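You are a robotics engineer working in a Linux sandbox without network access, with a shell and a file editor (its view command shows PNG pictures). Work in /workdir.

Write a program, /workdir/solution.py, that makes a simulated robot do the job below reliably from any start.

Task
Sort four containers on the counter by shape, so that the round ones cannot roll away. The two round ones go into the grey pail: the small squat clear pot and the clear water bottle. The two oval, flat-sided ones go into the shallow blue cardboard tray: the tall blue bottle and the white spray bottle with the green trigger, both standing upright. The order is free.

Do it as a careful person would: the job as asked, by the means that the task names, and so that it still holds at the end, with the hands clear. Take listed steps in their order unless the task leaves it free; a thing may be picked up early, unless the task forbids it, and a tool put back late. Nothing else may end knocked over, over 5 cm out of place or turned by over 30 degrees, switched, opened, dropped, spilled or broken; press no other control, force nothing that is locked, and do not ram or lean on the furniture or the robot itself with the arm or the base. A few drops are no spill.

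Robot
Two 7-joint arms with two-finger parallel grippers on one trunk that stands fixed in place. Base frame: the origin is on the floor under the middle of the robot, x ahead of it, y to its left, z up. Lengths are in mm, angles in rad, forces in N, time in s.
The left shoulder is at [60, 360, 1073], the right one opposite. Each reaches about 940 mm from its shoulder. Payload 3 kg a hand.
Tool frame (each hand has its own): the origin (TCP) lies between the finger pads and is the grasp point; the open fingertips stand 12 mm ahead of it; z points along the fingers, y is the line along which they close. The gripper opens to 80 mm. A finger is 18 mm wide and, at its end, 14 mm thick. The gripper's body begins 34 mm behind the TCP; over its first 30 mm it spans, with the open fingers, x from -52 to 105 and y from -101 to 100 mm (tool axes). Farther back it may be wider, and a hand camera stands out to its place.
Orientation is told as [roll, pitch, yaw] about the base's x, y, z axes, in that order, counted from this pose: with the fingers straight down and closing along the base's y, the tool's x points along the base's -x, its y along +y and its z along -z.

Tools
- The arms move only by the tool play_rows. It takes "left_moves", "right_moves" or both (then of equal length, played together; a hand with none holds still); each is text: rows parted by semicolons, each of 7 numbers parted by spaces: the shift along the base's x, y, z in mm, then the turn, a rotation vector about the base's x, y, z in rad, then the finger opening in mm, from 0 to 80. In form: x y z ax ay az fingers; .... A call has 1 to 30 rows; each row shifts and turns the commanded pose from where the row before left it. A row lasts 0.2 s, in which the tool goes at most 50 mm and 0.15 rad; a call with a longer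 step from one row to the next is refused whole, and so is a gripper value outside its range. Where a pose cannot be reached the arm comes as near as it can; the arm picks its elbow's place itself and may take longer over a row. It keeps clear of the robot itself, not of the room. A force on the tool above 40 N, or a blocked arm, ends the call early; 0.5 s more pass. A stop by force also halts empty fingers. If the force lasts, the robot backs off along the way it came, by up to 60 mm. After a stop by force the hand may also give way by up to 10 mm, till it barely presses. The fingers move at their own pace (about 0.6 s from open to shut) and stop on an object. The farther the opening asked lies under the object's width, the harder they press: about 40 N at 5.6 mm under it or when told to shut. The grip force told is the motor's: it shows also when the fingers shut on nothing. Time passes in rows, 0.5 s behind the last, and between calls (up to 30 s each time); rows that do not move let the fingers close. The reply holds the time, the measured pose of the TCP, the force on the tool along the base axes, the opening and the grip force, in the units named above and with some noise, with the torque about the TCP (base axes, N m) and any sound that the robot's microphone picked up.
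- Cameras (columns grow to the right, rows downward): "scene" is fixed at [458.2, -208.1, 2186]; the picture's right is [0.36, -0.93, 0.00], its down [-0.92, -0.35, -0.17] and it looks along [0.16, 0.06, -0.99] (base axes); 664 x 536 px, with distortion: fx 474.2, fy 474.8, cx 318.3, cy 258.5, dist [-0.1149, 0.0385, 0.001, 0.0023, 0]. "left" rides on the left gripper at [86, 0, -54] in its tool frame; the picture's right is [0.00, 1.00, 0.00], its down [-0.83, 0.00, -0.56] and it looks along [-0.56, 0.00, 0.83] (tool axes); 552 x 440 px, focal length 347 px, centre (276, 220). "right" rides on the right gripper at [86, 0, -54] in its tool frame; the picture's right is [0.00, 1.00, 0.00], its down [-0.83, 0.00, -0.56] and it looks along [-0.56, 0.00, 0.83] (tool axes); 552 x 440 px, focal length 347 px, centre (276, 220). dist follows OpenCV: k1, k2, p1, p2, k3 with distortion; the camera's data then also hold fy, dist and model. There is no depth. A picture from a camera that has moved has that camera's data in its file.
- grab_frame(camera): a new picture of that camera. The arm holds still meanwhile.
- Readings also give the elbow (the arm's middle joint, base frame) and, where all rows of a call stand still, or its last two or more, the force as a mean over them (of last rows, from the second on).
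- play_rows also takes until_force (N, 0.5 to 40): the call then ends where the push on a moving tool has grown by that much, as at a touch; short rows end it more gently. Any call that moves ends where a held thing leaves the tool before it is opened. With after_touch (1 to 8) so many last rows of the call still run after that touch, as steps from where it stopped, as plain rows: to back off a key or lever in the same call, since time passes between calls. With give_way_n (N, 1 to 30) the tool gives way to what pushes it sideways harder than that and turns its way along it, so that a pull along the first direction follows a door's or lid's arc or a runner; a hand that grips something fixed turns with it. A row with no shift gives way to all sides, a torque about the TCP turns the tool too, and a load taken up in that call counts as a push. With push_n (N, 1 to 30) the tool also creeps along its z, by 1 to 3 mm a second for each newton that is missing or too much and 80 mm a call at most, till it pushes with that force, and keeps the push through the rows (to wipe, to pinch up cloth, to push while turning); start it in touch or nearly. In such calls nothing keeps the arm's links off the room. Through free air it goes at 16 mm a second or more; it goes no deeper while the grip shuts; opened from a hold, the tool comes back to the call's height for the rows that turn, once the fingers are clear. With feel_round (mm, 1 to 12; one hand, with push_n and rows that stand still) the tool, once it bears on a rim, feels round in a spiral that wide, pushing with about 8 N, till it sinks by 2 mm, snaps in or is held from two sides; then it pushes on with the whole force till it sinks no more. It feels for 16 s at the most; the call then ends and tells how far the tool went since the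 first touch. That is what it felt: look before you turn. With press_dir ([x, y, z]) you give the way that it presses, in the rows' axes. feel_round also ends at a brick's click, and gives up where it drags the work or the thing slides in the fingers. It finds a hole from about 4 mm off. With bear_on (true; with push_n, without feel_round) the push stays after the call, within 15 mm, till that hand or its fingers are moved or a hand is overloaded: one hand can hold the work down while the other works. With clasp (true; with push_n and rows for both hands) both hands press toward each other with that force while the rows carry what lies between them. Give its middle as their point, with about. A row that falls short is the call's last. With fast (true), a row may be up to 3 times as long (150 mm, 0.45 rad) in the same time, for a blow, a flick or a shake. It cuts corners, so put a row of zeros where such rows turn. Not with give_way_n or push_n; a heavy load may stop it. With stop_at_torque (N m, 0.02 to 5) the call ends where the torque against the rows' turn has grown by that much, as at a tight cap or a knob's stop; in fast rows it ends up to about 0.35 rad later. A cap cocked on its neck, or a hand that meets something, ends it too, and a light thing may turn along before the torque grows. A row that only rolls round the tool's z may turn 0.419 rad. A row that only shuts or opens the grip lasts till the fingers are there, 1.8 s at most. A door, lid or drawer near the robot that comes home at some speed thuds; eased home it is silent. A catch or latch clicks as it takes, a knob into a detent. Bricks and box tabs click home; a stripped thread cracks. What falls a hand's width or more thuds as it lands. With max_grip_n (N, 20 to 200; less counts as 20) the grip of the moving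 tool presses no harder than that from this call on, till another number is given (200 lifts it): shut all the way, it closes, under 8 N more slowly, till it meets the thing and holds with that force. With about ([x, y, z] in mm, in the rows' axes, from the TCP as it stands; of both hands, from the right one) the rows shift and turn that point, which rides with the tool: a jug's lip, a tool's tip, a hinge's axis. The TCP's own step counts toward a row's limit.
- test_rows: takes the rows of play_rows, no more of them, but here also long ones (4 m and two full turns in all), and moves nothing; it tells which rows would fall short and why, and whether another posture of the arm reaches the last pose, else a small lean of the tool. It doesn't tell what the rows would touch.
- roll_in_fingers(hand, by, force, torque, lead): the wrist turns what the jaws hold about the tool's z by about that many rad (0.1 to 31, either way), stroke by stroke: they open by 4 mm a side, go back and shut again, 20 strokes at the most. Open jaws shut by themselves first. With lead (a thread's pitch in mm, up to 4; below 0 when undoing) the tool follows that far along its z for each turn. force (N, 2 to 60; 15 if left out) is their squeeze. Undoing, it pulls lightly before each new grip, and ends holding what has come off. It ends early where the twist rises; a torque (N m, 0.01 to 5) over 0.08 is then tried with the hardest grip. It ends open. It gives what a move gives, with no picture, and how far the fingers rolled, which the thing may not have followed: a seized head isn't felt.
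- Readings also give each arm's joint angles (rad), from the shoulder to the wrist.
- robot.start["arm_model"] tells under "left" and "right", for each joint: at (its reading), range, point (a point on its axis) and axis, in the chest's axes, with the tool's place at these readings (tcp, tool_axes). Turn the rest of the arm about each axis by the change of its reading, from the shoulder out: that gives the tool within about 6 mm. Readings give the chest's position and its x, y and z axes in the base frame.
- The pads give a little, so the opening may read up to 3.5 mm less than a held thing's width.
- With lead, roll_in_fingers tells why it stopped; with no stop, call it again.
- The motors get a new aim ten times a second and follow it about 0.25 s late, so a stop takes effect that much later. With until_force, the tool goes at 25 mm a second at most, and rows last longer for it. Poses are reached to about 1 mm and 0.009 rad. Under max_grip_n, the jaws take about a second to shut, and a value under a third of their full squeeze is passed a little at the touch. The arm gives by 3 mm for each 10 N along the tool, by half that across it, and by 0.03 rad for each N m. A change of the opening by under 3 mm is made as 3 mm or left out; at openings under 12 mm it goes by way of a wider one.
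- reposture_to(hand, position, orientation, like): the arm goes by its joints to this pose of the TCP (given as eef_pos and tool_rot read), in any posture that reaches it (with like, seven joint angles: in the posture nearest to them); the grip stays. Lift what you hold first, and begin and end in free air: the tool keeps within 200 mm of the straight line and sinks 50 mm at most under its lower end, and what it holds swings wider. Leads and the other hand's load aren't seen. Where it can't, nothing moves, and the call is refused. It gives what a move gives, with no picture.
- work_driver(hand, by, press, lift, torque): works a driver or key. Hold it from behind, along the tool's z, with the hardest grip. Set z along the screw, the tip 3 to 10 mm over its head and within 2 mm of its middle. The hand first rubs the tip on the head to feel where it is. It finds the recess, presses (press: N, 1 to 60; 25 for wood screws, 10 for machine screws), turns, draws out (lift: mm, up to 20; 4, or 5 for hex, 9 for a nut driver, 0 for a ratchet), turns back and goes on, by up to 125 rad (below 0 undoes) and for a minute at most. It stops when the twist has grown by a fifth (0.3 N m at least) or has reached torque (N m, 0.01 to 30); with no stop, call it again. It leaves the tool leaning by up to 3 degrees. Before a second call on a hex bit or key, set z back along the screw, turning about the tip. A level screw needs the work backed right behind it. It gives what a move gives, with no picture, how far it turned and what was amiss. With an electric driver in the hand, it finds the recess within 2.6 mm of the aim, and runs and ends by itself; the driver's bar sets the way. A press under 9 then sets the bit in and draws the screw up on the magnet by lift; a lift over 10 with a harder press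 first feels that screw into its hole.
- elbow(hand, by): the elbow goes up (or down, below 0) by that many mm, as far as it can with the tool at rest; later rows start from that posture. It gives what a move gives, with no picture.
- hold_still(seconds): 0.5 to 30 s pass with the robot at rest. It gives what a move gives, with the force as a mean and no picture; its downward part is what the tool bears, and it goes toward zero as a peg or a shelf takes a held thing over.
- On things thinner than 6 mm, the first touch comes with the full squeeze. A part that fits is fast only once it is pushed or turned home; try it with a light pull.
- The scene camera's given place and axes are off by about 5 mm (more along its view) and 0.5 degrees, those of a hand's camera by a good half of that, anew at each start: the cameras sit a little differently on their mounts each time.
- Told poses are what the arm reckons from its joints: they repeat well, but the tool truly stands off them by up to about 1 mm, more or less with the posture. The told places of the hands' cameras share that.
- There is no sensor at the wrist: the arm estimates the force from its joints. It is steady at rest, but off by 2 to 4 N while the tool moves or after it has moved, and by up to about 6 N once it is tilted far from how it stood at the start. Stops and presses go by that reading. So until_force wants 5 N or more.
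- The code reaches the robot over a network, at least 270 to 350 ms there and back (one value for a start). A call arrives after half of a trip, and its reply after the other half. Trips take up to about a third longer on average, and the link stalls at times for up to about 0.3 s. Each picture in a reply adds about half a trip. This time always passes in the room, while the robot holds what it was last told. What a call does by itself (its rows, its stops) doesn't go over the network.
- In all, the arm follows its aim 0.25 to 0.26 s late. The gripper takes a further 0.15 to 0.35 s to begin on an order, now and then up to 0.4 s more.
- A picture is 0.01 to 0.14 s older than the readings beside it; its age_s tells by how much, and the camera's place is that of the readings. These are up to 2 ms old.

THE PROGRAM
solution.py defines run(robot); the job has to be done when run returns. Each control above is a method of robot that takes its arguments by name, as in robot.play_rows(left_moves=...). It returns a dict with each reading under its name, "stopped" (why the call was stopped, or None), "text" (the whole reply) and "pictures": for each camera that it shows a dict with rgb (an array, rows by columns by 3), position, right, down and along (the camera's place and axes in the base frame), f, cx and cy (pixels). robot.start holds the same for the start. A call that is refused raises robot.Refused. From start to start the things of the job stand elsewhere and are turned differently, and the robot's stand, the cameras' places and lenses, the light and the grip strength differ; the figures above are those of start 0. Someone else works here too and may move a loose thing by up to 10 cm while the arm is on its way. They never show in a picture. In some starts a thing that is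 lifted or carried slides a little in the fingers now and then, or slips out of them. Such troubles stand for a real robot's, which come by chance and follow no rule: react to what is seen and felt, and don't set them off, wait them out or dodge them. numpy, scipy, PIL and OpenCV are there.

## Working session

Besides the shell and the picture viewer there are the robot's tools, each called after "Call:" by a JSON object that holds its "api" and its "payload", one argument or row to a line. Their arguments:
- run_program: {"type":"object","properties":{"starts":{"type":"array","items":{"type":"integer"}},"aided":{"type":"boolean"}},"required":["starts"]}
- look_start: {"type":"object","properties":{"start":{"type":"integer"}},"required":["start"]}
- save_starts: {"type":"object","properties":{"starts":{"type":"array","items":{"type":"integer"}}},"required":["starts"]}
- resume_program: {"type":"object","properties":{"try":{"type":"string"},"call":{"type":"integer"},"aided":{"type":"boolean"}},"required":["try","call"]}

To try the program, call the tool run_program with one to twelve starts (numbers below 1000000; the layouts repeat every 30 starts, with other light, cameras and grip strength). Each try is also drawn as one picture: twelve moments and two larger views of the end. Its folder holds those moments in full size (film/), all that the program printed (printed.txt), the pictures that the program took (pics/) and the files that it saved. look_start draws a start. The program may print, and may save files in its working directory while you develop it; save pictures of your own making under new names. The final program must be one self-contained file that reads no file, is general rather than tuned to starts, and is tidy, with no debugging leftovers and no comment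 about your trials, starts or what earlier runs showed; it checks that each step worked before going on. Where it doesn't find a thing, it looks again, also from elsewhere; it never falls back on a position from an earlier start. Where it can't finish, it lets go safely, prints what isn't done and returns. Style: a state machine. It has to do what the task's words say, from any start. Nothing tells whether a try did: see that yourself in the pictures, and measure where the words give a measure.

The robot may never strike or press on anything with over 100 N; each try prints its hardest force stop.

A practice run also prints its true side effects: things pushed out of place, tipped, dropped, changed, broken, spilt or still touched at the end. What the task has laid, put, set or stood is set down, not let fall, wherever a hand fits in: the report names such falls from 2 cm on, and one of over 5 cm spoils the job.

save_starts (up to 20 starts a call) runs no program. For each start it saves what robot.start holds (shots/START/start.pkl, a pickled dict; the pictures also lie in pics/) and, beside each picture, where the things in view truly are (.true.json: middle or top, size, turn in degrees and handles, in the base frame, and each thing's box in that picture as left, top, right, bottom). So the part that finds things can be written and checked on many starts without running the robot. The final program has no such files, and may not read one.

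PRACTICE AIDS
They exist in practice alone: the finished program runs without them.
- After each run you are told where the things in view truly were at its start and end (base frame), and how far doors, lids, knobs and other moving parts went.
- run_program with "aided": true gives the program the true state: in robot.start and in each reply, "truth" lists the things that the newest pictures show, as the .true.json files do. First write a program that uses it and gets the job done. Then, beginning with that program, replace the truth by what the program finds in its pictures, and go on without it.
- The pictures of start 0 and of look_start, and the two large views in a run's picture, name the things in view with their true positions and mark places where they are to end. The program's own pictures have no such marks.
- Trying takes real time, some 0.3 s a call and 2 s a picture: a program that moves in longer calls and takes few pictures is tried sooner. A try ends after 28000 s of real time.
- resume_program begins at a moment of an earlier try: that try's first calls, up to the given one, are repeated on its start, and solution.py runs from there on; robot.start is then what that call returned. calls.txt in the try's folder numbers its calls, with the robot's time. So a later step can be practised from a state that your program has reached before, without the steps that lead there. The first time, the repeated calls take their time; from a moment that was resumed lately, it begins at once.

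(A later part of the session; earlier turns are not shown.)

Call:
{"api": "run_program", "payload": {
  "starts": [46,96,195,197,186,108,225,136,190,8,68,69],
  "aided": true
}}

```text
start 46: the program ran to its end; ended at 264 s after 121 calls; force stops 0; side effects: none; picture: runs/027_start46/film.png
truly, at the start (base frame, mm): spray bottle middle [824.0, -354.0, 1050.0], turned -17.0 degrees; painting set box top [705.0, -600.0, 918.0], turned -169.0 degrees; fabric softener middle [618.0, -266.0, 1046.0], turned -112.0 degrees; touch-up pot middle [593.0, -75.0, 925.0], turned 138.0 degrees; pail grey top [696.0, 92.0, 919.0], turned -177.0 degrees; water bottle middle [898.0, 35.0, 1021.0], turned -15.0 degrees; lid middle [618.0, -266.0, 1163.0], turned -112.0 degrees; spray bottle trigger middle [788.0, -344.0, 1140.0], turned to -0.0 degrees (shut 0.0, open 20.0)
truly, at the end (base frame, mm): spray bottle middle [581.0, -614.0, 1087.0], turned -12.0 degrees; painting set box top [705.0, -600.0, 918.0], turned -169.0 degrees; fabric softener middle [781.0, -575.0, 1083.0], turned -126.0 degrees; touch-up pot middle [722.0, 104.0, 929.0], turned 144.0 degrees; pail grey top [693.0, 91.0, 919.0], turned -177.0 degrees; water bottle middle [663.0, 76.0, 1025.0], turned -19.0 degrees; spray bottle trigger middle [545.0, -607.0, 1177.0], turned to -0.0 degrees (shut 0.0, open 20.0); lid middle [781.0, -575.0, 1200.0], turned -126.0 degrees
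truly, parts that move: spray bottle trigger turns from 0 (shut) to 20 (open) degrees: -0 at the start, -0 to -0 on the way, -0 at the end; dishwasher rinse button slides from 0 (shut) to 3 (open) mm: -0 at the start, -0 to -0 on the way, -0 at the end; dishwasher start button slides from 0 (shut) to 3 (open) mm: -0 at the start, -0 to -0 on the way, -0 at the end; peninsula top drawer slides from 0 (shut) to 400 (open) mm: 0 at the start, 0 to 0 on the way, 0 at the end
Done: the pot and the water bottle are in the pail, the two oval bottles stand in the tray.
 | blR27 acgydrv | spR12 acgydrv | clL19 acgydrv | waL55 acgydrv []
{'cl': ([29.0, 13.0, 14.0], 0), 'wa': ([-30.0, -15.0, 110.0], 0)}

start 96: the program ran to its end; ended at 249 s after 118 calls; force stops 0; side effects: none; picture: runs/027_start96/film.png
truly, at the start (base frame, mm): spray bottle middle [788.0, -355.0, 1050.0], turned -94.0 degrees; painting set box top [705.0, -600.0, 918.0], turned -169.0 degrees; fabric softener middle [664.0, -364.0, 1046.0], turned 163.0 degrees; touch-up pot middle [562.0, -91.0, 925.0], turned 103.0 degrees; water bottle middle [870.0, 37.0, 1021.0], turned -154.0 degrees; lid middle [664.0, -364.0, 1163.0], turned 163.0 degrees; spray bottle trigger middle [791.0, -318.0, 1140.0], turned to -0.0 degrees (shut 0.0, open 20.0); paint pail middle [709.0, 167.0, 998.0], turned -98.0 degrees; lid middle [870.0, 37.0, 1125.0], turned -154.0 degrees
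truly, at the end (base frame, mm): spray bottle middle [587.0, -613.0, 1087.0], turned -102.0 degrees; painting set box top [705.0, -600.0, 918.0], turned -169.0 degrees; fabric softener middle [762.0, -583.0, 1083.0], turned 157.0 degrees; touch-up pot middle [728.0, 148.0, 929.0], turned 100.0 degrees; water bottle middle [679.0, 189.0, 1025.0], turned -163.0 degrees; spray bottle trigger middle [595.0, -577.0, 1177.0], turned to -0.0 degrees (shut 0.0, open 20.0); lid middle [679.0, 189.0, 1129.0], turned -163.0 degrees; lid middle [762.0, -583.0, 1200.0], turned 157.0 degrees
truly, parts that move: spray bottle trigger turns from 0 (shut) to 20 (open) degrees: -0 at the start, -0 to -0 on the way, -0 at the end; dishwasher rinse button slides from 0 (shut) to 3 (open) mm: -0 at the start, -0 to -0 on the way, -0 at the end; dishwasher start button slides from 0 (shut) to 3 (open) mm: -0 at the start, -0 to -0 on the way, -0 at the end; dishwasher cancel button slides from 0 (shut) to 3 (open) mm: -0 at the start, -0 to -0 on the way, -0 at the end; peninsula top drawer slides from 0 (shut) to 400 (open) mm: 0 at the start, 0 to 0 on the way, 0 at the end
Done: the pot and the water bottle are in the pail, the two oval bottles stand in the tray.
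 | blR28 acgydrv | spR52 acgydrv | clL14 acgydrv | waL41 acgydrv []
{'cl': ([23.0, -21.0, 14.0], 0), 'wa': ([-26.0, 20.0, 110.0], 0)}

start 195: the program ran to its end; ended at 258 s after 122 calls; force stops 0; side effects: none; picture: runs/027_start195/film.png
truly, at the start (base frame, mm): spray bottle middle [948.0, -198.0, 1050.0], turned 27.0 degrees; painting set box top [655.0, -600.0, 918.0], turned -169.0 degrees; fabric softener middle [646.0, -352.0, 1046.0], turned -132.0 degrees; touch-up pot middle [583.0, -54.0, 925.0], turned -9.0 degrees; water bottle middle [684.0, 3.0, 1021.0], turned -59.0 degrees; lid middle [646.0, -352.0, 1163.0], turned -132.0 degrees; lid middle [684.0, 3.0, 1125.0], turned -59.0 degrees; paint pail middle [583.0, 163.0, 998.0], turned 107.0 degrees
truly, at the end (base frame, mm): spray bottle middle [534.0, -618.0, 1087.0], turned 32.0 degrees; painting set box top [655.0, -600.0, 918.0], turned -169.0 degrees; fabric softener middle [735.0, -579.0, 1083.0], turned -141.0 degrees; water bottle middle [546.0, 162.0, 1025.0], turned -36.0 degrees; spray bottle trigger middle [503.0, -637.0, 1177.0], turned to -0.0 degrees (shut 0.0, open 20.0); lid middle [546.0, 162.0, 1129.0], turned -36.0 degrees; lid middle [735.0, -579.0, 1200.0], turned -141.0 degrees
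truly, parts that move: spray bottle trigger turns from 0 (shut) to 20 (open) degrees: -0 at the start, -0 to -0 on the way, -0 at the end; dishwasher rinse button slides from 0 (shut) to 3 (open) mm: -0 at the start, -0 to -0 on the way, -0 at the end; peninsula top drawer slides from 0 (shut) to 400 (open) mm: 0 at the start, 0 to 0 on the way, 0 at the end; dishwasher start button slides from 0 (shut) to 3 (open) mm: -0 at the start, -0 to -0 on the way, -0 at the end
Done: the pot and the water bottle are in the pail, the two oval bottles stand in the tray.
 | blR12 acgydrv | spR114 acgydrv | clL38 acgydrv | waL13 acgydrv []
{'cl': ([31.0, -2.0, 14.0], 0), 'wa': ([-34.0, -1.0, 110.0], 0)}

start 197: the program ran to its end; ended at 290 s after 140 calls; force stops 0; side effects: none; picture: runs/027_start197/film.png
truly, at the start (base frame, mm): spray bottle middle [635.0, -354.0, 1050.0], turned 52.0 degrees; painting set box top [655.0, -600.0, 918.0], turned -169.0 degrees; fabric softener middle [513.0, -249.0, 1046.0], turned -78.0 degrees; touch-up pot middle [518.0, -79.0, 925.0], turned -112.0 degrees; pail grey top [635.0, 144.0, 919.0], turned -88.0 degrees; water bottle middle [863.0, 28.0, 1021.0], turned -126.0 degrees; spray bottle trigger middle [613.0, -383.0, 1140.0], turned to -0.0 degrees (shut 0.0, open 20.0); lid middle [513.0, -249.0, 1163.0], turned -78.0 degrees; paint pail middle [635.0, 144.0, 998.0], turned -88.0 degrees; lid middle [863.0, 28.0, 1125.0], turned -126.0 degrees
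truly, at the end (base frame, mm): spray bottle middle [537.0, -619.0, 1087.0], turned 47.0 degrees; painting set box top [655.0, -600.0, 918.0], turned -169.0 degrees; fabric softener middle [734.0, -577.0, 1083.0], turned -81.0 degrees; touch-up pot middle [655.0, 129.0, 929.0], turned -111.0 degrees; water bottle middle [602.0, 167.0, 1025.0], turned -130.0 degrees; spray bottle trigger middle [512.0, -646.0, 1177.0], turned to -0.0 degrees (shut 0.0, open 20.0); lid middle [602.0, 167.0, 1129.0], turned -130.0 degrees; lid middle [734.0, -577.0, 1200.0], turned -81.0 degrees
truly, parts that move: spray bottle trigger turns from 0 (shut) to 20 (open) degrees: -0 at the start, -0 to -0 on the way, -0 at the end; dishwasher rinse button slides from 0 (shut) to 3 (open) mm: -0 at the start, -0 to -0 on the way, -0 at the end; dishwasher start button slides from 0 (shut) to 3 (open) mm: -0 at the start, -0 to -0 on the way, -0 at the end; peninsula top drawer slides from 0 (shut) to 400 (open) mm: 0 at the start, 0 to 0 on the way, 0 at the end
Done: the pot and the water bottle are in the pail, the two oval bottles stand in the tray.
 | blR12 acgydrv | spR6 acgPrv | spR6 acgydrv | clL15 acgydrv | waL30 acgydrv []
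{'cl': ([26.0, -18.0, 14.0], 0), 'wa': ([-27.0, 20.0, 110.0], 0)}

start 186: the program ran to its end; ended at 248 s after 121 calls; force stops 0; side effects: none; picture: runs/027_start186/film.png
truly, at the start (base frame, mm): spray bottle middle [788.0, -355.0, 1050.0], turned -94.0 degrees; painting set box top [705.0, -600.0, 918.0], turned -169.0 degrees; fabric softener middle [664.0, -364.0, 1046.0], turned 163.0 degrees; touch-up pot middle [562.0, -91.0, 925.0], turned 103.0 degrees; pail grey top [709.0, 167.0, 919.0], turned -98.0 degrees; water bottle middle [870.0, 37.0, 1021.0], turned -154.0 degrees; lid middle [664.0, -364.0, 1163.0], turned 163.0 degrees; spray bottle trigger middle [791.0, -318.0, 1140.0], turned to -0.0 degrees (shut 0.0, open 20.0); paint pail middle [709.0, 167.0, 998.0], turned -98.0 degrees
truly, at the end (base frame, mm): spray bottle middle [589.0, -614.0, 1087.0], turned -102.0 degrees; painting set box top [705.0, -600.0, 918.0], turned -169.0 degrees; fabric softener middle [764.0, -583.0, 1083.0], turned 159.0 degrees; touch-up pot middle [712.0, 155.0, 930.0], turned 97.0 degrees; water bottle middle [670.0, 201.0, 1042.0], turned -163.0 degrees; spray bottle trigger middle [596.0, -578.0, 1177.0], turned to -0.0 degrees (shut 0.0, open 20.0); lid middle [665.0, 208.0, 1146.0], turned -163.0 degrees; lid middle [764.0, -583.0, 1200.0], turned 159.0 degrees
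truly, parts that move: spray bottle trigger turns from 0 (shut) to 20 (open) degrees: -0 at the start, -0 to -0 on the way, -0 at the end; dishwasher rinse button slides from 0 (shut) to 3 (open) mm: -0 at the start, -0 to -0 on the way, -0 at the end; dishwasher start button slides from 0 (shut) to 3 (open) mm: -0 at the start, -0 to -0 on the way, -0 at the end; dishwasher cancel button slides from 0 (shut) to 3 (open) mm: -0 at the start, -0 to -0 on the way, -0 at the end; peninsula top drawer slides from 0 (shut) to 400 (open) mm: 0 at the start, 0 to 0 on the way, 0 at the end
Done: the pot and the water bottle are in the pail, the two oval bottles stand in the tray.
 | blR28 acgydrv | spR51 acgydrv | clL14 acgydrv | waL42 acgydrv []
{'cl': ([10.0, -17.0, 15.0], 3), 'wa': ([-32.0, 29.0, 127.0], 5)}

start 108: the program ran to its end; ended at 288 s after 139 calls; force stops 0; side effects: none; picture: runs/027_start108/film.png
truly, at the start (base frame, mm): spray bottle middle [890.0, -164.0, 1050.0], turned 99.0 degrees; painting set box top [655.0, -550.0, 918.0], turned -169.0 degrees; fabric softener middle [529.0, -153.0, 1046.0], turned 71.0 degrees; touch-up pot middle [524.0, 113.0, 925.0], turned -120.0 degrees; pail grey top [680.0, 276.0, 919.0], turned -162.0 degrees; water bottle middle [784.0, 71.0, 1021.0], turned -19.0 degrees; lid middle [529.0, -153.0, 1163.0], turned 71.0 degrees; spray bottle trigger middle [896.0, -201.0, 1140.0], turned to -0.0 degrees (shut 0.0, open 20.0); lid middle [784.0, 71.0, 1125.0], turned -19.0 degrees
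truly, at the end (base frame, mm): spray bottle middle [544.0, -568.0, 1087.0], turned 156.0 degrees; painting set box top [655.0, -550.0, 918.0], turned -169.0 degrees; fabric softener middle [735.0, -530.0, 1083.0], turned 74.0 degrees; touch-up pot middle [653.0, 267.0, 929.0], turned -131.0 degrees; pail grey top [684.0, 276.0, 919.0], turned -162.0 degrees; water bottle middle [717.0, 280.0, 1025.0], turned -17.0 degrees; lid middle [735.0, -530.0, 1200.0], turned 74.0 degrees; lid middle [717.0, 280.0, 1129.0], turned -17.0 degrees
truly, parts that move: spray bottle trigger turns from 0 (shut) to 20 (open) degrees: -0 at the start, -0 to -0 on the way, -0 at the end; peninsula top drawer slides from 0 (shut) to 400 (open) mm: 0 at the start, 0 to 0 on the way, 0 at the end
Done: the pot and the water bottle are in the pail, the two oval bottles stand in the tray.
 | blR12 acgydrv | spR185 acgyPrv | spR69 acgydrv | clL14 acgydrv | waL21 acgydrv []
{'cl': ([-31.0, -9.0, 14.0], 0), 'wa': ([33.0, 4.0, 110.0], 0)}

start 225: the program ran to its end; ended at 277 s after 127 calls; force stops 0; side effects: none; picture: runs/027_start225/film.png
truly, at the start (base frame, mm): spray bottle middle [948.0, -198.0, 1050.0], turned 27.0 degrees; painting set box top [655.0, -600.0, 918.0], turned -169.0 degrees; fabric softener middle [646.0, -352.0, 1046.0], turned -132.0 degrees; touch-up pot middle [583.0, -54.0, 925.0], turned -9.0 degrees; water bottle middle [684.0, 3.0, 1021.0], turned -59.0 degrees; lid middle [646.0, -352.0, 1163.0], turned -132.0 degrees; spray bottle trigger middle [915.0, -215.0, 1140.0], turned to -0.0 degrees (shut 0.0, open 20.0); lid middle [684.0, 3.0, 1125.0], turned -59.0 degrees; cardboard insert middle [655.0, -600.0,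 935.0], turned -169.0 degrees; painting set box middle [655.0, -600.0, 949.0], turned -169.0 degrees
truly, at the end (base frame, mm): spray bottle middle [531.0, -619.0, 1087.0], turned 32.0 degrees; painting set box top [655.0, -600.0, 918.0], turned -169.0 degrees; fabric softener middle [734.0, -579.0, 1083.0], turned -141.0 degrees; water bottle middle [552.0, 145.0, 1025.0], turned -52.0 degrees; spray bottle trigger middle [500.0, -638.0, 1177.0], turned to -0.0 degrees (shut 0.0, open 20.0); lid middle [552.0, 145.0, 1129.0], turned -52.0 degrees; lid middle [734.0, -579.0, 1200.0], turned -141.0 degrees
truly, parts that move: spray bottle trigger turns from 0 (shut) to 20 (open) degrees: -0 at the start, -0 to -0 on the way, -0 at the end; dishwasher rinse button slides from 0 (shut) to 3 (open) mm: -0 at the start, -0 to -0 on the way, -0 at the end; peninsula top drawer slides from 0 (shut) to 400 (open) mm: 0 at the start, 0 to 0 on the way, 0 at the end; dishwasher start button slides from 0 (shut) to 3 (open) mm: -0 at the start, -0 to -0 on the way, -0 at the end; dishwasher cancel button slides from 0 (shut) to 3 (open) mm: -0 at the start, -0 to -0 on the way, -0 at the end
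Done: the pot and the water bottle are in the pail, the two oval bottles stand in the tray.
 | blR13 acgydrv | spR120 acgydrv | clL37 acacgydrv | waL17 acgydrv []
{'cl': ([27.0, 13.0, 14.0], 0), 'wa': ([-29.0, -17.0, 110.0], 0)}

start 136: the program ran to its end; ended at 264 s after 121 calls; force stops 0; side effects: none; picture: runs/027_start136/film.png
truly, at the start (base frame, mm): spray bottle middle [824.0, -354.0, 1050.0], turned -17.0 degrees; painting set box top [705.0, -600.0, 918.0], turned -169.0 degrees; fabric softener middle [618.0, -266.0, 1046.0], turned -112.0 degrees; touch-up pot middle [593.0, -75.0, 925.0], turned 138.0 degrees; water bottle middle [898.0, 35.0, 1021.0], turned -15.0 degrees; lid middle [618.0, -266.0, 1163.0], turned -112.0 degrees; spray bottle trigger middle [788.0, -344.0, 1140.0], turned to -0.0 degrees (shut 0.0, open 20.0); paint pail middle [696.0, 92.0, 998.0], turned -177.0 degrees; cardboard insert middle [705.0, -600.0, 935.0], turned -169.0 degrees; painting set box middle [705.0, -600.0, 949.0], turned -169.0 degrees
truly, at the end (base frame, mm): spray bottle middle [758.0, -582.0, 1087.0], turned -12.0 degrees; painting set box top [705.0, -600.0, 918.0], turned -169.0 degrees; fabric softener middle [585.0, -617.0, 1083.0], turned -111.0 degrees; water bottle middle [695.0, 92.0, 1045.0], turned -16.0 degrees; lid middle [585.0, -617.0, 1200.0], turned -111.0 degrees; spray bottle trigger middle [722.0, -575.0, 1177.0], turned to -0.0 degrees (shut 0.0, open 20.0)
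truly, parts that move: spray bottle trigger turns from 0 (shut) to 20 (open) degrees: -0 at the start, -0 to -0 on the way, -0 at the end; dishwasher rinse button slides from 0 (shut) to 3 (open) mm: -0 at the start, -0 to -0 on the way, -0 at the end; dishwasher start button slides from 0 (shut) to 3 (open) mm: -0 at the start, -0 to -0 on the way, -0 at the end; peninsula top drawer slides from 0 (shut) to 400 (open) mm: 0 at the start, 0 to 0 on the way, 0 at the end
Done: the pot and the water bottle are in the pail, the two oval bottles stand in the tray.
 | spR28 acgydrv | blR10 acgydrv | clL19 acgydrv | waL42 acgydrv []
{'cl': ([2.0, -3.0, 14.0], 0), 'wa': ([-1.0, -1.0, 130.0], 0)}

start 190: the program ran to its end; ended at 255 s after 124 calls; force stops 0; side effects: none; picture: runs/027_start190/film.png
truly, at the start (base frame, mm): spray bottle middle [974.0, -208.0, 1050.0], turned 22.0 degrees; painting set box top [705.0, -550.0, 918.0], turned -169.0 degrees; fabric softener middle [603.0, -241.0, 1046.0], turned 131.0 degrees; touch-up pot middle [779.0, 64.0, 925.0], turned 84.0 degrees; pail grey top [641.0, 108.0, 919.0], turned 4.0 degrees; water bottle middle [918.0, 82.0, 1021.0], turned -146.0 degrees; lid middle [603.0, -241.0, 1163.0], turned 131.0 degrees; paint pail middle [641.0, 108.0, 998.0], turned 4.0 degrees
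truly, at the end (base frame, mm): spray bottle middle [585.0, -568.0, 1087.0], turned -7.0 degrees; painting set box top [705.0, -550.0, 918.0], turned -169.0 degrees; fabric softener middle [783.0, -528.0, 1083.0], turned 135.0 degrees; water bottle middle [649.0, 122.0, 1045.0], turned -175.0 degrees; spray bottle trigger middle [549.0, -563.0, 1177.0], turned to -0.0 degrees (shut 0.0, open 20.0); lid middle [783.0, -528.0, 1200.0], turned 135.0 degrees; lid middle [649.0, 122.0, 1148.0], turned -175.0 degrees
truly, parts that move: spray bottle trigger turns from 0 (shut) to 20 (open) degrees: -0 at the start, -0 to -0 on the way, -0 at the end; peninsula top drawer slides from 0 (shut) to 400 (open) mm: 0 at the start, 0 to 0 on the way, 0 at the end
Done: the pot and the water bottle are in the pail, the two oval bottles stand in the tray.
 | blR19 acgydrv | spR177 acgydrv | clR196 acgydrv | waL39 acgydrv []
{'cl': ([7.0, 22.0, 14.0], 0), 'wa': ([8.0, 14.0, 130.0], 0)}

start 8: the program ran to its end; ended at 260 s after 122 calls; force stops 0; side effects: none; picture: runs/027_start8/film.png
truly, at the start (base frame, mm): spray bottle middle [774.0, -362.0, 1050.0], turned 72.0 degrees; painting set box top [655.0, -600.0, 918.0], turned -169.0 degrees; fabric softener middle [634.0, -325.0, 1046.0], turned -81.0 degrees; touch-up pot middle [566.0, -165.0, 925.0], turned 180.0 degrees; water bottle middle [553.0, 37.0, 1021.0], turned 131.0 degrees; lid middle [553.0, 37.0, 1125.0], turned 131.0 degrees; lid middle [634.0, -325.0, 1163.0], turned -81.0 degrees; spray bottle trigger middle [763.0, -396.0, 1140.0], turned to -0.0 degrees (shut 0.0, open 20.0); paint pail middle [617.0, 191.0, 998.0], turned 173.0 degrees
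truly, at the end (base frame, mm): spray bottle middle [535.0, -618.0, 1087.0], turned 77.0 degrees; painting set box top [655.0, -600.0, 918.0], turned -169.0 degrees; fabric softener middle [733.0, -582.0, 1083.0], turned -75.0 degrees; touch-up pot middle [592.0, 205.0, 929.0], turned 180.0 degrees; water bottle middle [646.0, 172.0, 1025.0], turned 132.0 degrees; spray bottle trigger middle [527.0, -654.0, 1177.0], turned to -0.0 degrees (shut 0.0, open 20.0); lid middle [733.0, -582.0, 1200.0], turned -75.0 degrees; lid middle [646.0, 172.0, 1129.0], turned 132.0 degrees
truly, parts that move: spray bottle trigger turns from 0 (shut) to 20 (open) degrees: -0 at the start, -0 to -0 on the way, -0 at the end; dishwasher rinse button slides from 0 (shut) to 3 (open) mm: -0 at the start, -0 to -0 on the way, -0 at the end; dishwasher start button slides from 0 (shut) to 3 (open) mm: -0 at the start, -0 to -0 on the way, -0 at the end; dishwasher cancel button slides from 0 (shut) to 3 (open) mm: -0 at the start, -0 to -0 on the way, -0 at the end; peninsula top drawer slides from 0 (shut) to 400 (open) mm: 0 at the start, 0 to 0 on the way, 0 at the end
Done: the pot and the water bottle are in the pail, the two oval bottles stand in the tray.
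 | blR13 acgydrv | spR15 acgydrv | clL13 acgydrv | waL11 acgydrv []
{'cl': ([-26.0, 15.0, 14.0], 0), 'wa': ([28.0, -18.0, 110.0], 0)}

start 68: the program ran to its end; ended at 260 s after 121 calls; force stops 0; side effects: none; picture: runs/027_start68/film.png
truly, at the start (base frame, mm): spray bottle middle [774.0, -362.0, 1050.0], turned 72.0 degrees; painting set box top [655.0, -600.0, 918.0], turned -169.0 degrees; fabric softener middle [634.0, -325.0, 1046.0], turned -81.0 degrees; touch-up pot middle [566.0, -165.0, 925.0], turned 180.0 degrees; water bottle middle [553.0, 37.0, 1021.0], turned 131.0 degrees; lid middle [553.0, 37.0, 1125.0], turned 131.0 degrees; lid middle [634.0, -325.0, 1163.0], turned -81.0 degrees; spray bottle trigger middle [763.0, -396.0, 1140.0], turned to -0.0 degrees (shut 0.0, open 20.0); paint pail middle [617.0, 191.0, 998.0], turned 173.0 degrees
truly, at the end (base frame, mm): spray bottle middle [529.0, -622.0, 1087.0], turned 77.0 degrees; painting set box top [655.0, -600.0, 918.0], turned -169.0 degrees; fabric softener middle [726.0, -579.0, 1083.0], turned -76.0 degrees; touch-up pot middle [597.0, 204.0, 929.0], turned 179.0 degrees; water bottle middle [646.0, 160.0, 1025.0], turned 130.0 degrees; lid middle [726.0, -579.0, 1200.0], turned -76.0 degrees; lid middle [646.0, 160.0, 1129.0], turned 130.0 degrees
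truly, parts that move: spray bottle trigger turns from 0 (shut) to 20 (open) degrees: -0 at the start, -0 to -0 on the way, -0 at the end; dishwasher rinse button slides from 0 (shut) to 3 (open) mm: -0 at the start, -0 to -0 on the way, -0 at the end; dishwasher start button slides from 0 (shut) to 3 (open) mm: -0 at the start, -0 to -0 on the way, -0 at the end; dishwasher cancel button slides from 0 (shut) to 3 (open) mm: -0 at the start, -0 to -0 on the way, -0 at the end; peninsula top drawer slides from 0 (shut) to 400 (open) mm: 0 at the start, 0 to 0 on the way, 0 at the end
Done: the pot and the water bottle are in the pail, the two oval bottles stand in the tray.
 | blR12 acgydrv | spR15 acgydrv | clL13 acgydrv | waL10 acgydrv []
{'cl': ([-27.0, 20.0, 14.0], 0), 'wa': ([22.0, -24.0, 110.0], 0)}

start 69: the program ran to its end; ended at 291 s after 140 calls; force stops 0; side effects: none; picture: runs/027_start69/film.png
truly, at the start (base frame, mm): spray bottle middle [796.0, -360.0, 1050.0], turned 113.0 degrees; painting set box top [705.0, -600.0, 918.0], turned -169.0 degrees; fabric softener middle [583.0, -287.0, 1046.0], turned 28.0 degrees; touch-up pot middle [582.0, -55.0, 925.0], turned -129.0 degrees; water bottle middle [925.0, 40.0, 1021.0], turned 89.0 degrees; lid middle [583.0, -287.0, 1163.0], turned 28.0 degrees; spray bottle trigger middle [810.0, -394.0, 1140.0], turned to -0.0 degrees (shut 0.0, open 20.0)
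truly, at the end (base frame, mm): spray bottle middle [579.0, -620.0, 1087.0], turned 108.0 degrees; painting set box top [705.0, -600.0, 918.0], turned -169.0 degrees; fabric softener middle [776.0, -582.0, 1083.0], turned 6.0 degrees; water bottle middle [666.0, 358.0, 1025.0], turned 79.0 degrees; lid middle [666.0, 358.0, 1129.0], turned 79.0 degrees; lid middle [776.0, -582.0, 1200.0], turned 6.0 degrees
truly, parts that move: spray bottle trigger turns from 0 (shut) to 20 (open) degrees: -0 at the start, -0 to -0 on the way, -0 at the end; dishwasher rinse button slides from 0 (shut) to 3 (open) mm: -0 at the start, -0 to -0 on the way, -0 at the end; dishwasher start button slides from 0 (shut) to 3 (open) mm: -0 at the start, -0 to -0 on the way, -0 at the end; peninsula top drawer slides from 0 (shut) to 400 (open) mm: 0 at the start, 0 to 0 on the way, 0 at the end; wall anchor case lid turns from 0 (shut) to 120 (open) degrees: -0 at the start, -0 to -0 on the way, -0 at the end
Done: the pot and the water bottle are in the pail, the two oval bottles stand in the tray.
 | blR23 acgyW | blR25 acgydrv | spR22 acgyydrv | clL15 acgydrv | waL42 acgyydrv ['t54 carry and): the held thing left the tool; the comma']
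{'cl': ([27.0, -15.0, 14.0], 0), 'wa': ([-30.0, 14.0, 110.0], 0)}
```

```bash
cd /workdir && export OMP_NUM_THREADS=1; python3 dev/stats.py 027; sed -n 1,200p runs/027_start69/log.txt | cut -c1-190 | head -130
```

```text
start8: bl1/-1 w4/-1 sp2/0 w4/-1 cl1 w2 wa1 w2 cpu46
start46: bl1/5 w9/0 sp1/0 w9/0 cl1 w2 wa1 w2 cpu51
start68: bl0/-1 w9/-0 sp2/0 w9/-0 cl0 w2 wa1 w2 S2{pa: 11} cpu48
start69: bl1/3 <SLIP carry> w8/-0! bl0/3 w8/-0 sp2/0 w8/-0! w8/-0 cl1 w1 wa6 w1! w1 v17x1 cpu61
start96: bl1/-4 w6/0 sp1/-0 w6/0 cl0 w2 wa0 w2 cpu49
start108: bl1/5 w7/0 sp2/1 w7/0! sp1/2 w7/0 cl1 w1 wa1 w1 cpu53
start136: sp1/0 w6/-0 bl1/4 w6/-0 cl0 w1 wa2 w2 cpu49
start186: S4{pa: 9} bl1/-4 w6/-0 S2{pa: 9} sp0/-0 w6/-0 S2{pa: 9} cl1 w9 S2{pa: 9} wa1 w9 v13x1 S2{wa: 13} cpu50
start190: bl0/-4 w5/0 sp2/-0 w5/0 cl1 w2 wa1 w2 cpu48
start195: bl0/4 w8/0 sp1/-0 w8/0 cl1 w2 wa1 w2 cpu48
start197: bl1/-0 w8/-0 sp2/-1 sp2/1 w8/-0 cl0 w3 wa1 w3 S2{cl: 9} cpu51
start225: bl1/4 w6/-1 sp1/0 w6/-1 <clo cl moved 52 t0> cl1! cl1 w2 wa0 w2 cpu58
survey  
   1 t3 left [429.5, 400.3, 1380.7] F [0.3, 3.5, -1.6] o 80.1 0.0  
   2 t5 right [429.8, -400.1, 1379.6] F [0.1, 0.4, -0.5] o 80.1 0.1  
   3 look 0 left
   4 look 1 right
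   5 t9 left [541.3, 117.0, 1389.5] F [1.5, 1.5, -0.9] o 80.1 0.1  
   6 look 2 left
   7 t12 left [430.6, 401.0, 1379.7] F [1.8, 2.3, -0.6] o 80.1 0.0  
   8 t14 right [541.7, -119.1, 1390.7] F [0.2, -0.5, -0.8] o 80.1 0.0  
   9 look 3 right
   10 t18 right [429.9, -400.6, 1379.6] F [0.7, 0.5, -0.7] o 80.1 0.1  
  -> CHOOSE cpu 14.4  tr 8/-0 pa [701. 340. 915.] bl 3/-2 sp 4/0 wa 4 cl 3
choose  
  -> APPROACH cpu 5.2  tr 8/-0 pa [701. 340. 915.] bl 3/-2 sp 4/0 wa 4 cl 3
  grasp [ 5.8050e+02 -2.8929e+02  1.1560e+03  2.0000e-02  2.8000e-01]
approach blue bottle tray
   11 t39 right [564.0, -288.9, 1249.7] F [0.6, 0.4, -0.4] o 80.1 0.0  
   12 look 4 right
  -> CLOSE_IN cpu 0.2  tr 8/-0 pa [701. 340. 915.] bl 1/3 sp 4/0 wa 4 cl 3
close_in blue bottle tray
   13 t43 right [576.5, -287.7, 1190.4] F [-0.9, 0.0, 0.7] o 80.1 0.2  
   14 look 5 right
   15 t46 right [582.7, -287.2, 1155.9] F [1.3, 0.4, 1.0] o 80.1 0.2  
   16 look 6 right
  -> GRIP cpu 0.4  tr 8/-0 pa [701. 340. 915.] bl 1/3 sp 4/0 wa 4 cl 3
grip blue bottle tray
   17 t48 right [582.7, -287.3, 1155.7] F [0.9, 0.5, 0.9] o 48.6 40.4  
   18 t50 right [583.0, -287.7, 1195.3] F [-0.5, 0.4, -12.0] o 48.6 40.1  
      truth blue bottle [ 583. -287.  915.] -> [ 584. -288.  955.] yaw 28 tilt 0
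   19 look 7 right
  -> CARRY cpu 0.2  tr 8/-0 pa [701. 340. 915.] bl 1/3 sp 4/0 wa 4 cl 3
carry blue bottle tray
   20 t54 right [647.7, -378.9, 1197.0] F [1.2, 0.0, -1.2] o 0.0 30.8 stopped in row 6 (right hand): the held thing left the tool; the commanded pose is now the 
      truth blue bottle [ 584. -288.  955.] -> [ 623. -337.  915.] yaw 27 tilt 0
  -> WITHDRAW cpu 1.3  tr 8/-0 pa [701. 340. 915.] bl 64/4 sp 4/0 wa 4 cl 3
withdraw blue bottle tray
   21 t56 right [647.7, -379.1, 1197.0] F [0.9, -0.2, -1.1] o 80.1 0.0  
   22 t58 right [630.8, -378.3, 1290.5] F [0.9, 0.5, -1.0] o 80.1 0.1  
  -> SURVEY cpu 0.0  tr 8/-0 pa [701. 340. 915.] bl 64/4 sp 4/0 wa 4 cl 3
survey blue bottle tray
   23 t61 right [429.7, -399.7, 1380.2] F [0.9, 0.3, -1.4] o 80.1 0.0  
   24 look 8 left
   25 look 9 right
  -> CHOOSE cpu 2.1  tr 8/-0 pa [701. 340. 915.] bl 5/-4 sp 4/0 wa 4 cl 3
choose blue bottle tray
  -> APPROACH cpu 5.7  tr 8/-0 pa [701. 340. 915.] bl 5/-4 sp 4/0 wa 4 cl 3
  grasp [ 6.1944e+02 -3.4037e+02  1.1560e+03  1.8000e-01  2.8000e-01]
approach blue bottle tray
   26 t72 right [603.8, -343.1, 1249.3] F [0.6, -0.4, -0.6] o 80.1 0.1  
   27 look 10 right
  -> CLOSE_IN cpu 0.2  tr 8/-0 pa [701. 340. 915.] bl 0/3 sp 4/0 wa 4 cl 3
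close_in blue bottle tray
   28 t76 right [616.3, -338.9, 1190.1] F [-0.1, 0.0, -0.3] o 80.1 0.1  
   29 look 11 right
   30 t79 right [623.8, -337.1, 1156.1] F [0.1, -1.2, 0.0] o 80.1 0.0  
   31 look 12 right
  -> GRIP cpu 0.4  tr 8/-0 pa [701. 340. 915.] bl 0/3 sp 4/0 wa 4 cl 3
grip blue bottle tray
   32 t82 right [623.6, -336.7, 1156.3] F [0.3, -0.2, 0.2] o 49.5 40.4  
   33 t84 right [623.7, -336.9, 1196.5] F [0.2, 1.0, -11.1] o 49.5 40.6  
      truth blue bottle [ 623. -337.  915.] -> [ 623. -337.  955.] yaw 27 tilt 0
   34 look 13 right
  -> CARRY cpu 0.2  tr 8/-0 pa [701. 340. 915.] bl 1/3 sp 4/0 wa 4 cl 3
carry blue bottle tray
   35 t87 right [659.5, -396.8, 1196.0] F [0.6, 1.1, -10.6] o 49.5 40.2  
      truth blue bottle [ 623. -338.  955.] -> [ 659. -397.  954.] yaw 22 tilt 0
   36 look 14 right
   37 t90 right [660.7, -396.6, 1256.6] F [0.8, -0.7, -11.5] o 49.5 39.9  
      truth blue bottle [ 659. -397.  954.] -> [ 660. -396. 1015.] yaw 22 tilt 0
   38 look 15 right
   39 t93 right [777.6, -581.1, 1256.9] F [1.5, 0.0, -10.0] o 49.5 40.2  
      truth blue bottle [ 660. -396. 1015.] -> [ 777. -581. 1015.] yaw 5 tilt 0
   40 look 16 right
   41 t96 left [429.2, 149.7, 1380.3] F [0.8, 3.6, -1.1] o 80.1 0.0  
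   42 look 17 left
   43 look 18 right
   44 t100 left [430.1, 401.1, 1379.9] F [-0.1, 1.1, 0.2] o 80.1 0.1  
  -> SET_DOWN cpu 2.9  tr 8/-0 pa [701. 340. 915.] bl 1/2 sp 4/0 wa 4 cl 3
set_down blue bottle tray
   45 t103 right [776.5, -581.2, 1217.4] F [1.4, -0.4, -10.1] o 49.5 39.9  
      truth blue bottle [ 777. -581. 1014.] -> [ 776. -581.  975.] yaw 6 tilt 0
   46 t106 right [777.5, -581.1, 1194.4] F [1.3, -0.4, -8.0] o 49.5 39.8 stopped in row 11 (right hand): the force on the tool changed by as much as was asked; the 
      truth blue bottle [ 776. -581.  975.] -> [ 776. -581.  952.] yaw 6 tilt 0
  -> RELEASE cpu 0.0  tr 8/-0 pa [701. 340. 915.] bl 1/2 sp 4/0 wa 4 cl 3
release blue bottle tray
   47 t107 right [777.5, -581.1, 1194.8] F [0.6, -0.8, -0.1] o 79.6 0.1  
   48 t109 right [750.5, -573.9, 1287.7] F [-0.5, -0.2, -1.0] o 79.6 0.1  
  -> VERIFY cpu 0.0  tr 8/-0 pa [701. 340. 915.] bl 1/2 sp 4/0 wa 4 cl 3
verify blue bottle tray
   49 t110 right [750.4, -573.7, 1288.2] F [-0.6, 0.2, -0.3] o 79.6 0.1  
   50 look 19 right
  -> SURVEY cpu 0.2  tr 8/-0 pa [701. 340. 915.] bl 1/2 sp 4/0 wa 4 cl 3
survey blue bottle tray
   51 t114 right [429.6, -399.9, 1379.1] F [0.8, -1.1, -1.2] o 79.6 0.0  
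   52 look 20 left
   53 look 21 right
  -> CHOOSE cpu 1.9  tr 8/-0 pa [701. 340. 915.] bl 1/2 sp 4/0 wa 4 cl 3
choose blue bottle tray
  -> APPROACH cpu 2.6  tr 8/-0 pa [701. 340. 915.] bl 1/2 sp 4/0 wa 4 cl 3
  grasp [ 7.9187e+02 -3.5958e+02  1.1600e+03 -1.1700e+00  2.8000e-01]
approach spray bottle tray
   54 t124 right [761.5, -346.4, 1253.8] F [0.1, 1.5, 1.6] o 79.6 0.1  
   55 look 22 right
  -> CLOSE_IN cpu 0.2  tr 8/-0 pa [701. 340. 915.] bl 1/2 sp 2/0 wa 4 cl 3
close_in spray bottle tray
   56 t128 right [791.5, -354.4, 1194.0] F [0.5, 0.9, 0.4] o 79.6 0.0  
   57 look 23 right
   58 t131 right [792.5, -359.6, 1160.0] F [1.1, 1.0, 0.5] o 79.6 0.1  
   59 look 24 right
  -> GRIP cpu 0.8  tr 8/-0 pa [701. 340. 915.] bl 1/2 sp 2/0 wa 4 cl 3
grip spray bottle tray
   60 t134 right [792.8, -359.1, 1160.5] F [1.4, 1.4, 0.0] o 24.0 39.9  
   61 t135 right [793.5, -358.9, 1199.6] F [0.6, 1.5, -9.0] o 24.0 40.1  
      truth spray bottle [ 794. -358.  915.] -> [ 793. -358.  954.] yaw -66 tilt 0
   62 look 25 right
  -> CARRY cpu 0.2  tr 8/-0 pa [701. 340. 915.] bl 1/2 sp 1/-1 wa 4 cl 3
carry spray bottle tray
   63 t138 right [792.4, -371.9, 1200.7] F [0.9, -0.5, -7.4] o 24.0 40.3  
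      truth spray bottle [ 793. -358.  954.] -> [ 792. -371.  955.] yaw -67 tilt 0
   64 look 26 right
   65 t140 right [757.6, -373.0, 1260.9] F [1.1, 0.7, -8.7] o 24.0 39.7  
      truth spray bottle [ 792. -371.  955.] -> [ 759. -372. 1015.] yaw -67 tilt 0
   66 look 27 right
   67 t145 right [578.8, -618.1, 1260.4] F [1.2, 1.3, -7.8] o 24.0 40.1  
      truth spray bottle [ 759. -373. 1015.] -> [ 579. -617. 1015.] yaw -72 tilt 0
   68 look 28 right
  -> CARRY cpu 1.5  tr 8/-0 pa [701. 340. 915.] bl 1/2 sp 335/5 wa 4 cl 3
carry spray bottle tray
   69 t147 right [578.2, -617.3, 1268.0] F [-0.5, 0.3, -8.6] o 24.0 39.7  
      truth spray bottle [ 579. -617. 1016.] -> [ 579. -617. 1023.] yaw -72 tilt 0
```

```bash
cd /workdir && grep -n "spray bottle" runs/027_start108/log.txt | head -5; awk '/^approach spray/{f=1} f' runs/027_start108/log.txt | cut -c1-170 | head -75; echo ......; awk '/^carry spray/{f=1} f' runs/027_start69/log.txt | cut -c1-170 | sed -n 12,32p;  awk '/^approach water/{f=1} f' runs/027_start69/log.txt | cut -c1-170 | head -60
```

```text
69:approach spray bottle tray
73:close_in spray bottle tray
79:grip spray bottle tray
81:      truth spray bottle [ 890. -161.  915.] -> [ 892. -166.  915.] yaw -47 tilt 0
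83:      truth spray bottle [ 892. -166.  915.] -> [ 892. -165.  956.] yaw -47 tilt 0
approach spray bottle tray
   39 t93 right [835.7, -123.0, 1232.7] F [-0.8, 1.8, 0.5] o 79.4 0.1  
   40 look 16 right
  -> CLOSE_IN cpu 0.1  tr 7/0 pa 1 bl 1/5 sp 2/1 wa 1 cl 1
close_in spray bottle tray
   41 t98 right [873.5, -143.5, 1185.8] F [-0.1, 1.6, 1.6] o 79.4 0.1  
   42 look 17 right
   43 t100 right [887.8, -160.4, 1159.0] F [-0.2, 1.4, 1.3] o 79.4 0.0  
   44 look 18 right
  -> GRIP cpu 0.7  tr 7/0 pa 1 bl 1/5 sp 2/1 wa 1 cl 1
grip spray bottle tray
   45 t103 right [887.8, -160.7, 1159.4] F [-1.2, 0.2, 2.1] o 23.9 39.8  
      truth spray bottle [ 890. -161.  915.] -> [ 892. -166.  915.] yaw -47 tilt 0
   46 t106 right [886.8, -160.6, 1200.4] F [-0.1, 0.8, -6.4] o 23.9 40.3  
      truth spray bottle [ 892. -166.  915.] -> [ 892. -165.  956.] yaw -47 tilt 0
   47 look 19 right
  -> CARRY cpu 0.2  tr 7/0 pa 1 bl 1/5 sp 6/-33 wa 1 cl 1
carry spray bottle tray
  -> PUT_BACK cpu 0.1  tr 7/0 pa 1 bl 1/5 sp 6/-33 wa 1 cl 1
put_back spray bottle tray
   48 t108 right [889.4, -160.4, 1183.8] F [-0.2, 1.4, -6.7] o 23.9 40.3  
      truth spray bottle [ 892. -165.  956.] -> [ 894. -166.  939.] yaw -47 tilt 0
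   49 t111 right [887.7, -160.2, 1159.5] F [0.3, -1.1, -3.5] o 23.9 40.4 stopped in row 11 (right hand): the force on the tool changed by as much as was asked; the 
      truth spray bottle [ 894. -166.  939.] -> [ 893. -166.  915.] yaw -47 tilt 1
  -> RELEASE cpu 0.0  tr 7/0 pa 1 bl 1/5 sp 7/-33 wa 1 cl 1
release spray bottle None
   50 t114 right [888.1, -160.7, 1158.3] F [-0.7, 0.8, 1.0] o 79.8 0.2  
   51 t116 right [835.2, -118.8, 1229.3] F [-0.9, 0.7, 1.3] o 79.8 0.1  
  -> VERIFY cpu 0.0  tr 7/0 pa 1 bl 1/5 sp 7/0 wa 1 cl 1
verify spray bottle None
   52 t117 right [835.4, -118.9, 1229.1] F [-0.7, 0.7, 1.1] o 79.8 0.1  
   53 look 20 right
  -> SURVEY cpu 0.4  tr 7/0 pa 1 bl 1/5 sp 3/11 wa 1 cl 1
survey spray bottle None
   54 t122 right [429.8, -400.8, 1380.9] F [1.0, 0.6, 0.7] o 79.8 0.0  
   55 look 21 left
   56 look 22 right
  -> CHOOSE cpu 1.5  tr 7/0 pa 1 bl 1/5 sp 3/11 wa 1 cl 1
choose spray bottle None
  -> APPROACH cpu 2.3  tr 7/0 pa 1 bl 1/5 sp 3/11 wa 1 cl 1
  grasp [ 8.9215e+02 -1.6470e+02  1.1660e+03 -4.2000e-01  7.9000e-01]
approach spray bottle tray
   57 t131 right [851.8, -146.3, 1250.0] F [-0.5, 0.8, 0.7] o 79.8 0.1  
   58 look 23 right
  -> CLOSE_IN cpu 0.1  tr 7/0 pa 1 bl 1/5 sp 1/2 wa 1 cl 1
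close_in spray bottle tray
   59 t135 right [877.9, -159.7, 1196.1] F [-0.2, 0.7, 0.8] o 79.8 0.0  
   60 look 24 right
   61 t137 right [893.4, -166.6, 1165.7] F [-1.0, 1.1, 0.1] o 79.8 0.1  
   62 look 25 right
  -> GRIP cpu 0.3  tr 7/0 pa 1 bl 1/5 sp 1/2 wa 1 cl 1
grip spray bottle tray
   63 t140 right [893.6, -166.1, 1166.7] F [0.9, 0.8, 1.9] o 23.9 40.1  
      truth spray bottle [ 894. -167.  915.] -> [ 897. -167.  915.] yaw -24 tilt 1
   64 t142 right [893.7, -165.6, 1206.2] F [0.6, 0.9, -7.2] o 23.9 39.8  
      truth spray bottle [ 897. -167.  915.] -> [ 897. -167.  954.] yaw -24 tilt 1
   65 look 26 right
  -> CARRY cpu 0.2  tr 7/0 pa 1 bl 1/5 sp 4/-21 wa 1 cl 1
carry spray bottle tray
   66 t145 right [884.1, -169.5, 1206.6] F [0.8, 1.4, -8.3] o 23.9 40.1  
      truth spray bottle [ 897. -167.  955.] -> [ 887. -171.  955.] yaw -24 tilt 0
   67 look 27 right
   68 t150 right [604.9, -365.9, 1207.0] F [0.1, 0.8, -7.4] o 23.9 40.1  
      truth spray bottle [ 887. -171.  956.] -> [ 608. -367.  955.] yaw -24 tilt 1
   69 look 28 right
   70 t152 right [604.9, -365.8, 1266.6] F [-0.2, 0.2, -8.1] o 23.9 39.9  
      truth spray bottle [ 608. -367.  955.] -> [ 609. -367. 1014.] yaw -24 tilt 1
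   71 look 29 right
   72 t155 right [537.8, -564.4, 1266.8] F [-0.5, 0.9, -6.9] o 23.9 40.3  
      truth spray bottle [ 608. -367. 1015.] -> [ 541. -566. 1015.] yaw -24 tilt 1
   73 look 30 right
   74 t159 left [430.0, 151.7, 1379.8] F [1.4, -0.4, -0.3] o 80.2 0.0  
   75 look 31 left
   76 look 32 right
   77 t163 left [430.0, 398.8, 1379.7] F [0.7, 1.3, -0.1] o 80.2 0.2  
......
carry spray bottle tray
   69 t147 right [578.2, -617.3, 1268.0] F [-0.5, 0.3, -8.6] o 24.0 39.7  
      truth spray bottle [ 579. -617. 1016.] -> [ 579. -617. 1023.] yaw -72 tilt 0
   70 look 29 right
   71 t150 left [430.0, 149.5, 1380.2] F [1.3, 2.9, 0.0] o 80.1 0.1  
   72 look 30 left
   73 look 31 right
   74 t154 left [430.0, 400.9, 1380.0] F [0.8, 2.0, -1.2] o 80.1 0.1  
  -> SET_DOWN cpu 1.3  tr 8/-0 pa [701. 340. 915.] bl 1/2 sp 1/0 wa 4 cl 3
set_down spray bottle tray
   75 t157 right [579.3, -618.3, 1230.0] F [0.8, 0.7, -7.4] o 24.0 40.1  
      truth spray bottle [ 579. -617. 1023.] -> [ 579. -617.  985.] yaw -72 tilt 0
   76 t161 right [579.0, -618.0, 1197.0] F [1.4, 0.0, -4.8] o 24.0 40.2 stopped in row 14 (right hand): the force on the tool changed by as much as was asked; the 
      truth spray bottle [ 579. -617.  985.] -> [ 579. -617.  952.] yaw -72 tilt 0
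  -> RELEASE cpu 0.0  tr 8/-0 pa [701. 340. 915.] bl 1/2 sp 1/0 wa 4 cl 3
release spray bottle tray
   77 t162 right [579.0, -618.1, 1196.7] F [1.1, 0.6, 0.3] o 80.1 0.0  
   78 t164 right [573.8, -601.7, 1290.4] F [1.6, 0.5, -0.6] o 80.1 0.0  
  -> VERIFY cpu 0.0  tr 8/-0 pa [701. 340. 915.] bl 1/2 sp 2/-0 wa 4 cl 3
verify spray bottle tray
   79 t166 right [573.8, -601.7, 1290.2] F [1.6, 0.6, -0.6] o 80.1 0.0  
approach water bottle pail
   108 t235 left [869.1, 50.2, 1196.7] F [-0.2, 1.8, 0.1] o 80.1 0.0  
   109 look 43 left
  -> CLOSE_IN cpu 0.1  tr 8/-0 pa 1 bl 1/2 sp 1/-1 wa 6 cl 1
close_in water bottle pail
   110 t240 left [912.0, 45.5, 1146.4] F [0.2, 0.7, 0.4] o 80.1 0.0  
   111 look 44 left
   112 t242 left [931.1, 38.9, 1118.4] F [0.8, 1.6, -0.6] o 80.1 0.0  
   113 look 45 left
  -> GRIP cpu 0.3  tr 8/-0 pa 1 bl 1/2 sp 1/-1 wa 6 cl 1
grip water bottle pail
   114 t245 left [930.8, 39.0, 1118.6] F [0.5, 0.8, -1.0] o 30.8 40.1  
   115 t247 left [929.8, 39.5, 1157.7] F [0.7, 1.2, -6.2] o 30.8 39.7  
      truth water bottle [925.  40. 915.] -> [924.  42. 954.] yaw 89 tilt 0
   116 look 46 left
  -> CARRY cpu 0.1  tr 8/-0 pa 1 bl 1/2 sp 1/-1 wa 7 cl 1
carry water bottle pail
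   117 t250 left [904.2, 49.4, 1197.9] F [-0.4, 2.9, -4.8] o 30.8 39.4  
      truth water bottle [924.  42. 953.] -> [898.  51. 994.] yaw 89 tilt 0
   118 look 47 left
   119 t254 left [737.0, 188.9, 1198.1] F [-1.0, 1.5, -5.2] o 30.8 40.0  
      truth water bottle [898.  51. 994.] -> [732. 191. 994.] yaw 84 tilt 0
   120 look 48 left
  -> CARRY cpu 1.5  tr 8/-0 pa 1 bl 1/2 sp 1/-1 wa 249 cl 1
carry water bottle pail
   121 t257 left [737.3, 189.0, 1291.4] F [0.7, 1.9, -6.5] o 30.8 39.9  
      truth water bottle [733. 191. 994.] -> [ 733.  191. 1088.] yaw 84 tilt 0
   122 look 49 left
   123 t258 left [737.1, 188.8, 1296.6] F [0.4, 1.3, -7.1] o 30.8 40.0  
      truth water bottle [ 733.  191. 1088.] -> [ 732.  190. 1093.] yaw 84 tilt 0
   124 look 50 left
   125 t262 left [669.1, 357.5, 1296.5] F [0.4, 1.0, -5.5] o 30.8 39.9  
      truth water bottle [ 732.  190. 1093.] -> [ 664.  360. 1093.] yaw 79 tilt 0
   126 look 51 left
   127 t266 right [430.0, -149.6, 1379.9] F [0.2, 0.8, -0.9] o 80.1 0.1  
   128 look 52 left
   129 look 53 right
   130 t270 right [430.3, -398.9, 1380.5] F [1.1, 0.0, -0.1] o 80.1 0.1  
  -> SET_DOWN cpu 1.2  tr 8/-0 pa 1 bl 1/2 sp 1/-1 wa 5 cl 1
set_down water bottle pail
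   131 t278 left [669.3, 357.0, 1130.6] F [1.4, 1.8, -5.6] o 30.8 40.6  
      truth clear pot [726. 327. 919.] -> [723. 329. 919.] yaw -123 tilt 0
      truth water bottle [ 664.  359. 1093.] -> [665. 359. 927.] yaw 79 tilt 1
      truth pail [701. 341. 915.] -> [696. 344. 915.] yaw 87 tilt 0
   132 t279 left [669.9, 356.4, 1122.6] F [0.9, 1.0, -3.5] o 30.8 40.2 stopped in row 5 (left hand): the force on the tool changed by as much as was asked; the c 
      truth water bottle [665. 359. 927.] -> [665. 358. 919.] yaw 79 tilt 1
   133 t281 left [669.7, 356.3, 1122.6] F [1.1, 1.5, -4.2] o 30.8 40.2 stopped in row 3 (left hand): the force on the tool changed by as much as was asked; the c 
  -> RELEASE cpu 0.0  tr 8/-0 pa 6 bl 1/2 sp 1/-1 wa 4 cl 3
release water bottle pail
   134 t283 left [669.4, 357.1, 1121.9] F [-0.3, 1.7, 0.1] o 79.6 0.1  
   135 t284 left [618.0, 378.7, 1199.8] F [0.9, 1.9, -1.1] o 79.6 0.0  
  -> VERIFY cpu 0.0  tr 8/-0 pa 6 bl 1/2 sp 1/-1 wa 4 cl 3
verify water bottle pail
   136 t286 left [618.3, 378.3, 1199.7] F [0.8, 1.7, -1.0] o 79.6 0.1  
   137 look 54 left
  -> SURVEY cpu 0.1  tr 8/-0 pa 6 bl 1/2 sp 1/-1 wa 17 cl 3
survey water bottle pail
   138 t289 left [430.2, 400.6, 1380.6] F [0.5, 1.5, -0.6] o 79.6 0.1  
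   139 look 55 left
   140 look 56 right
```

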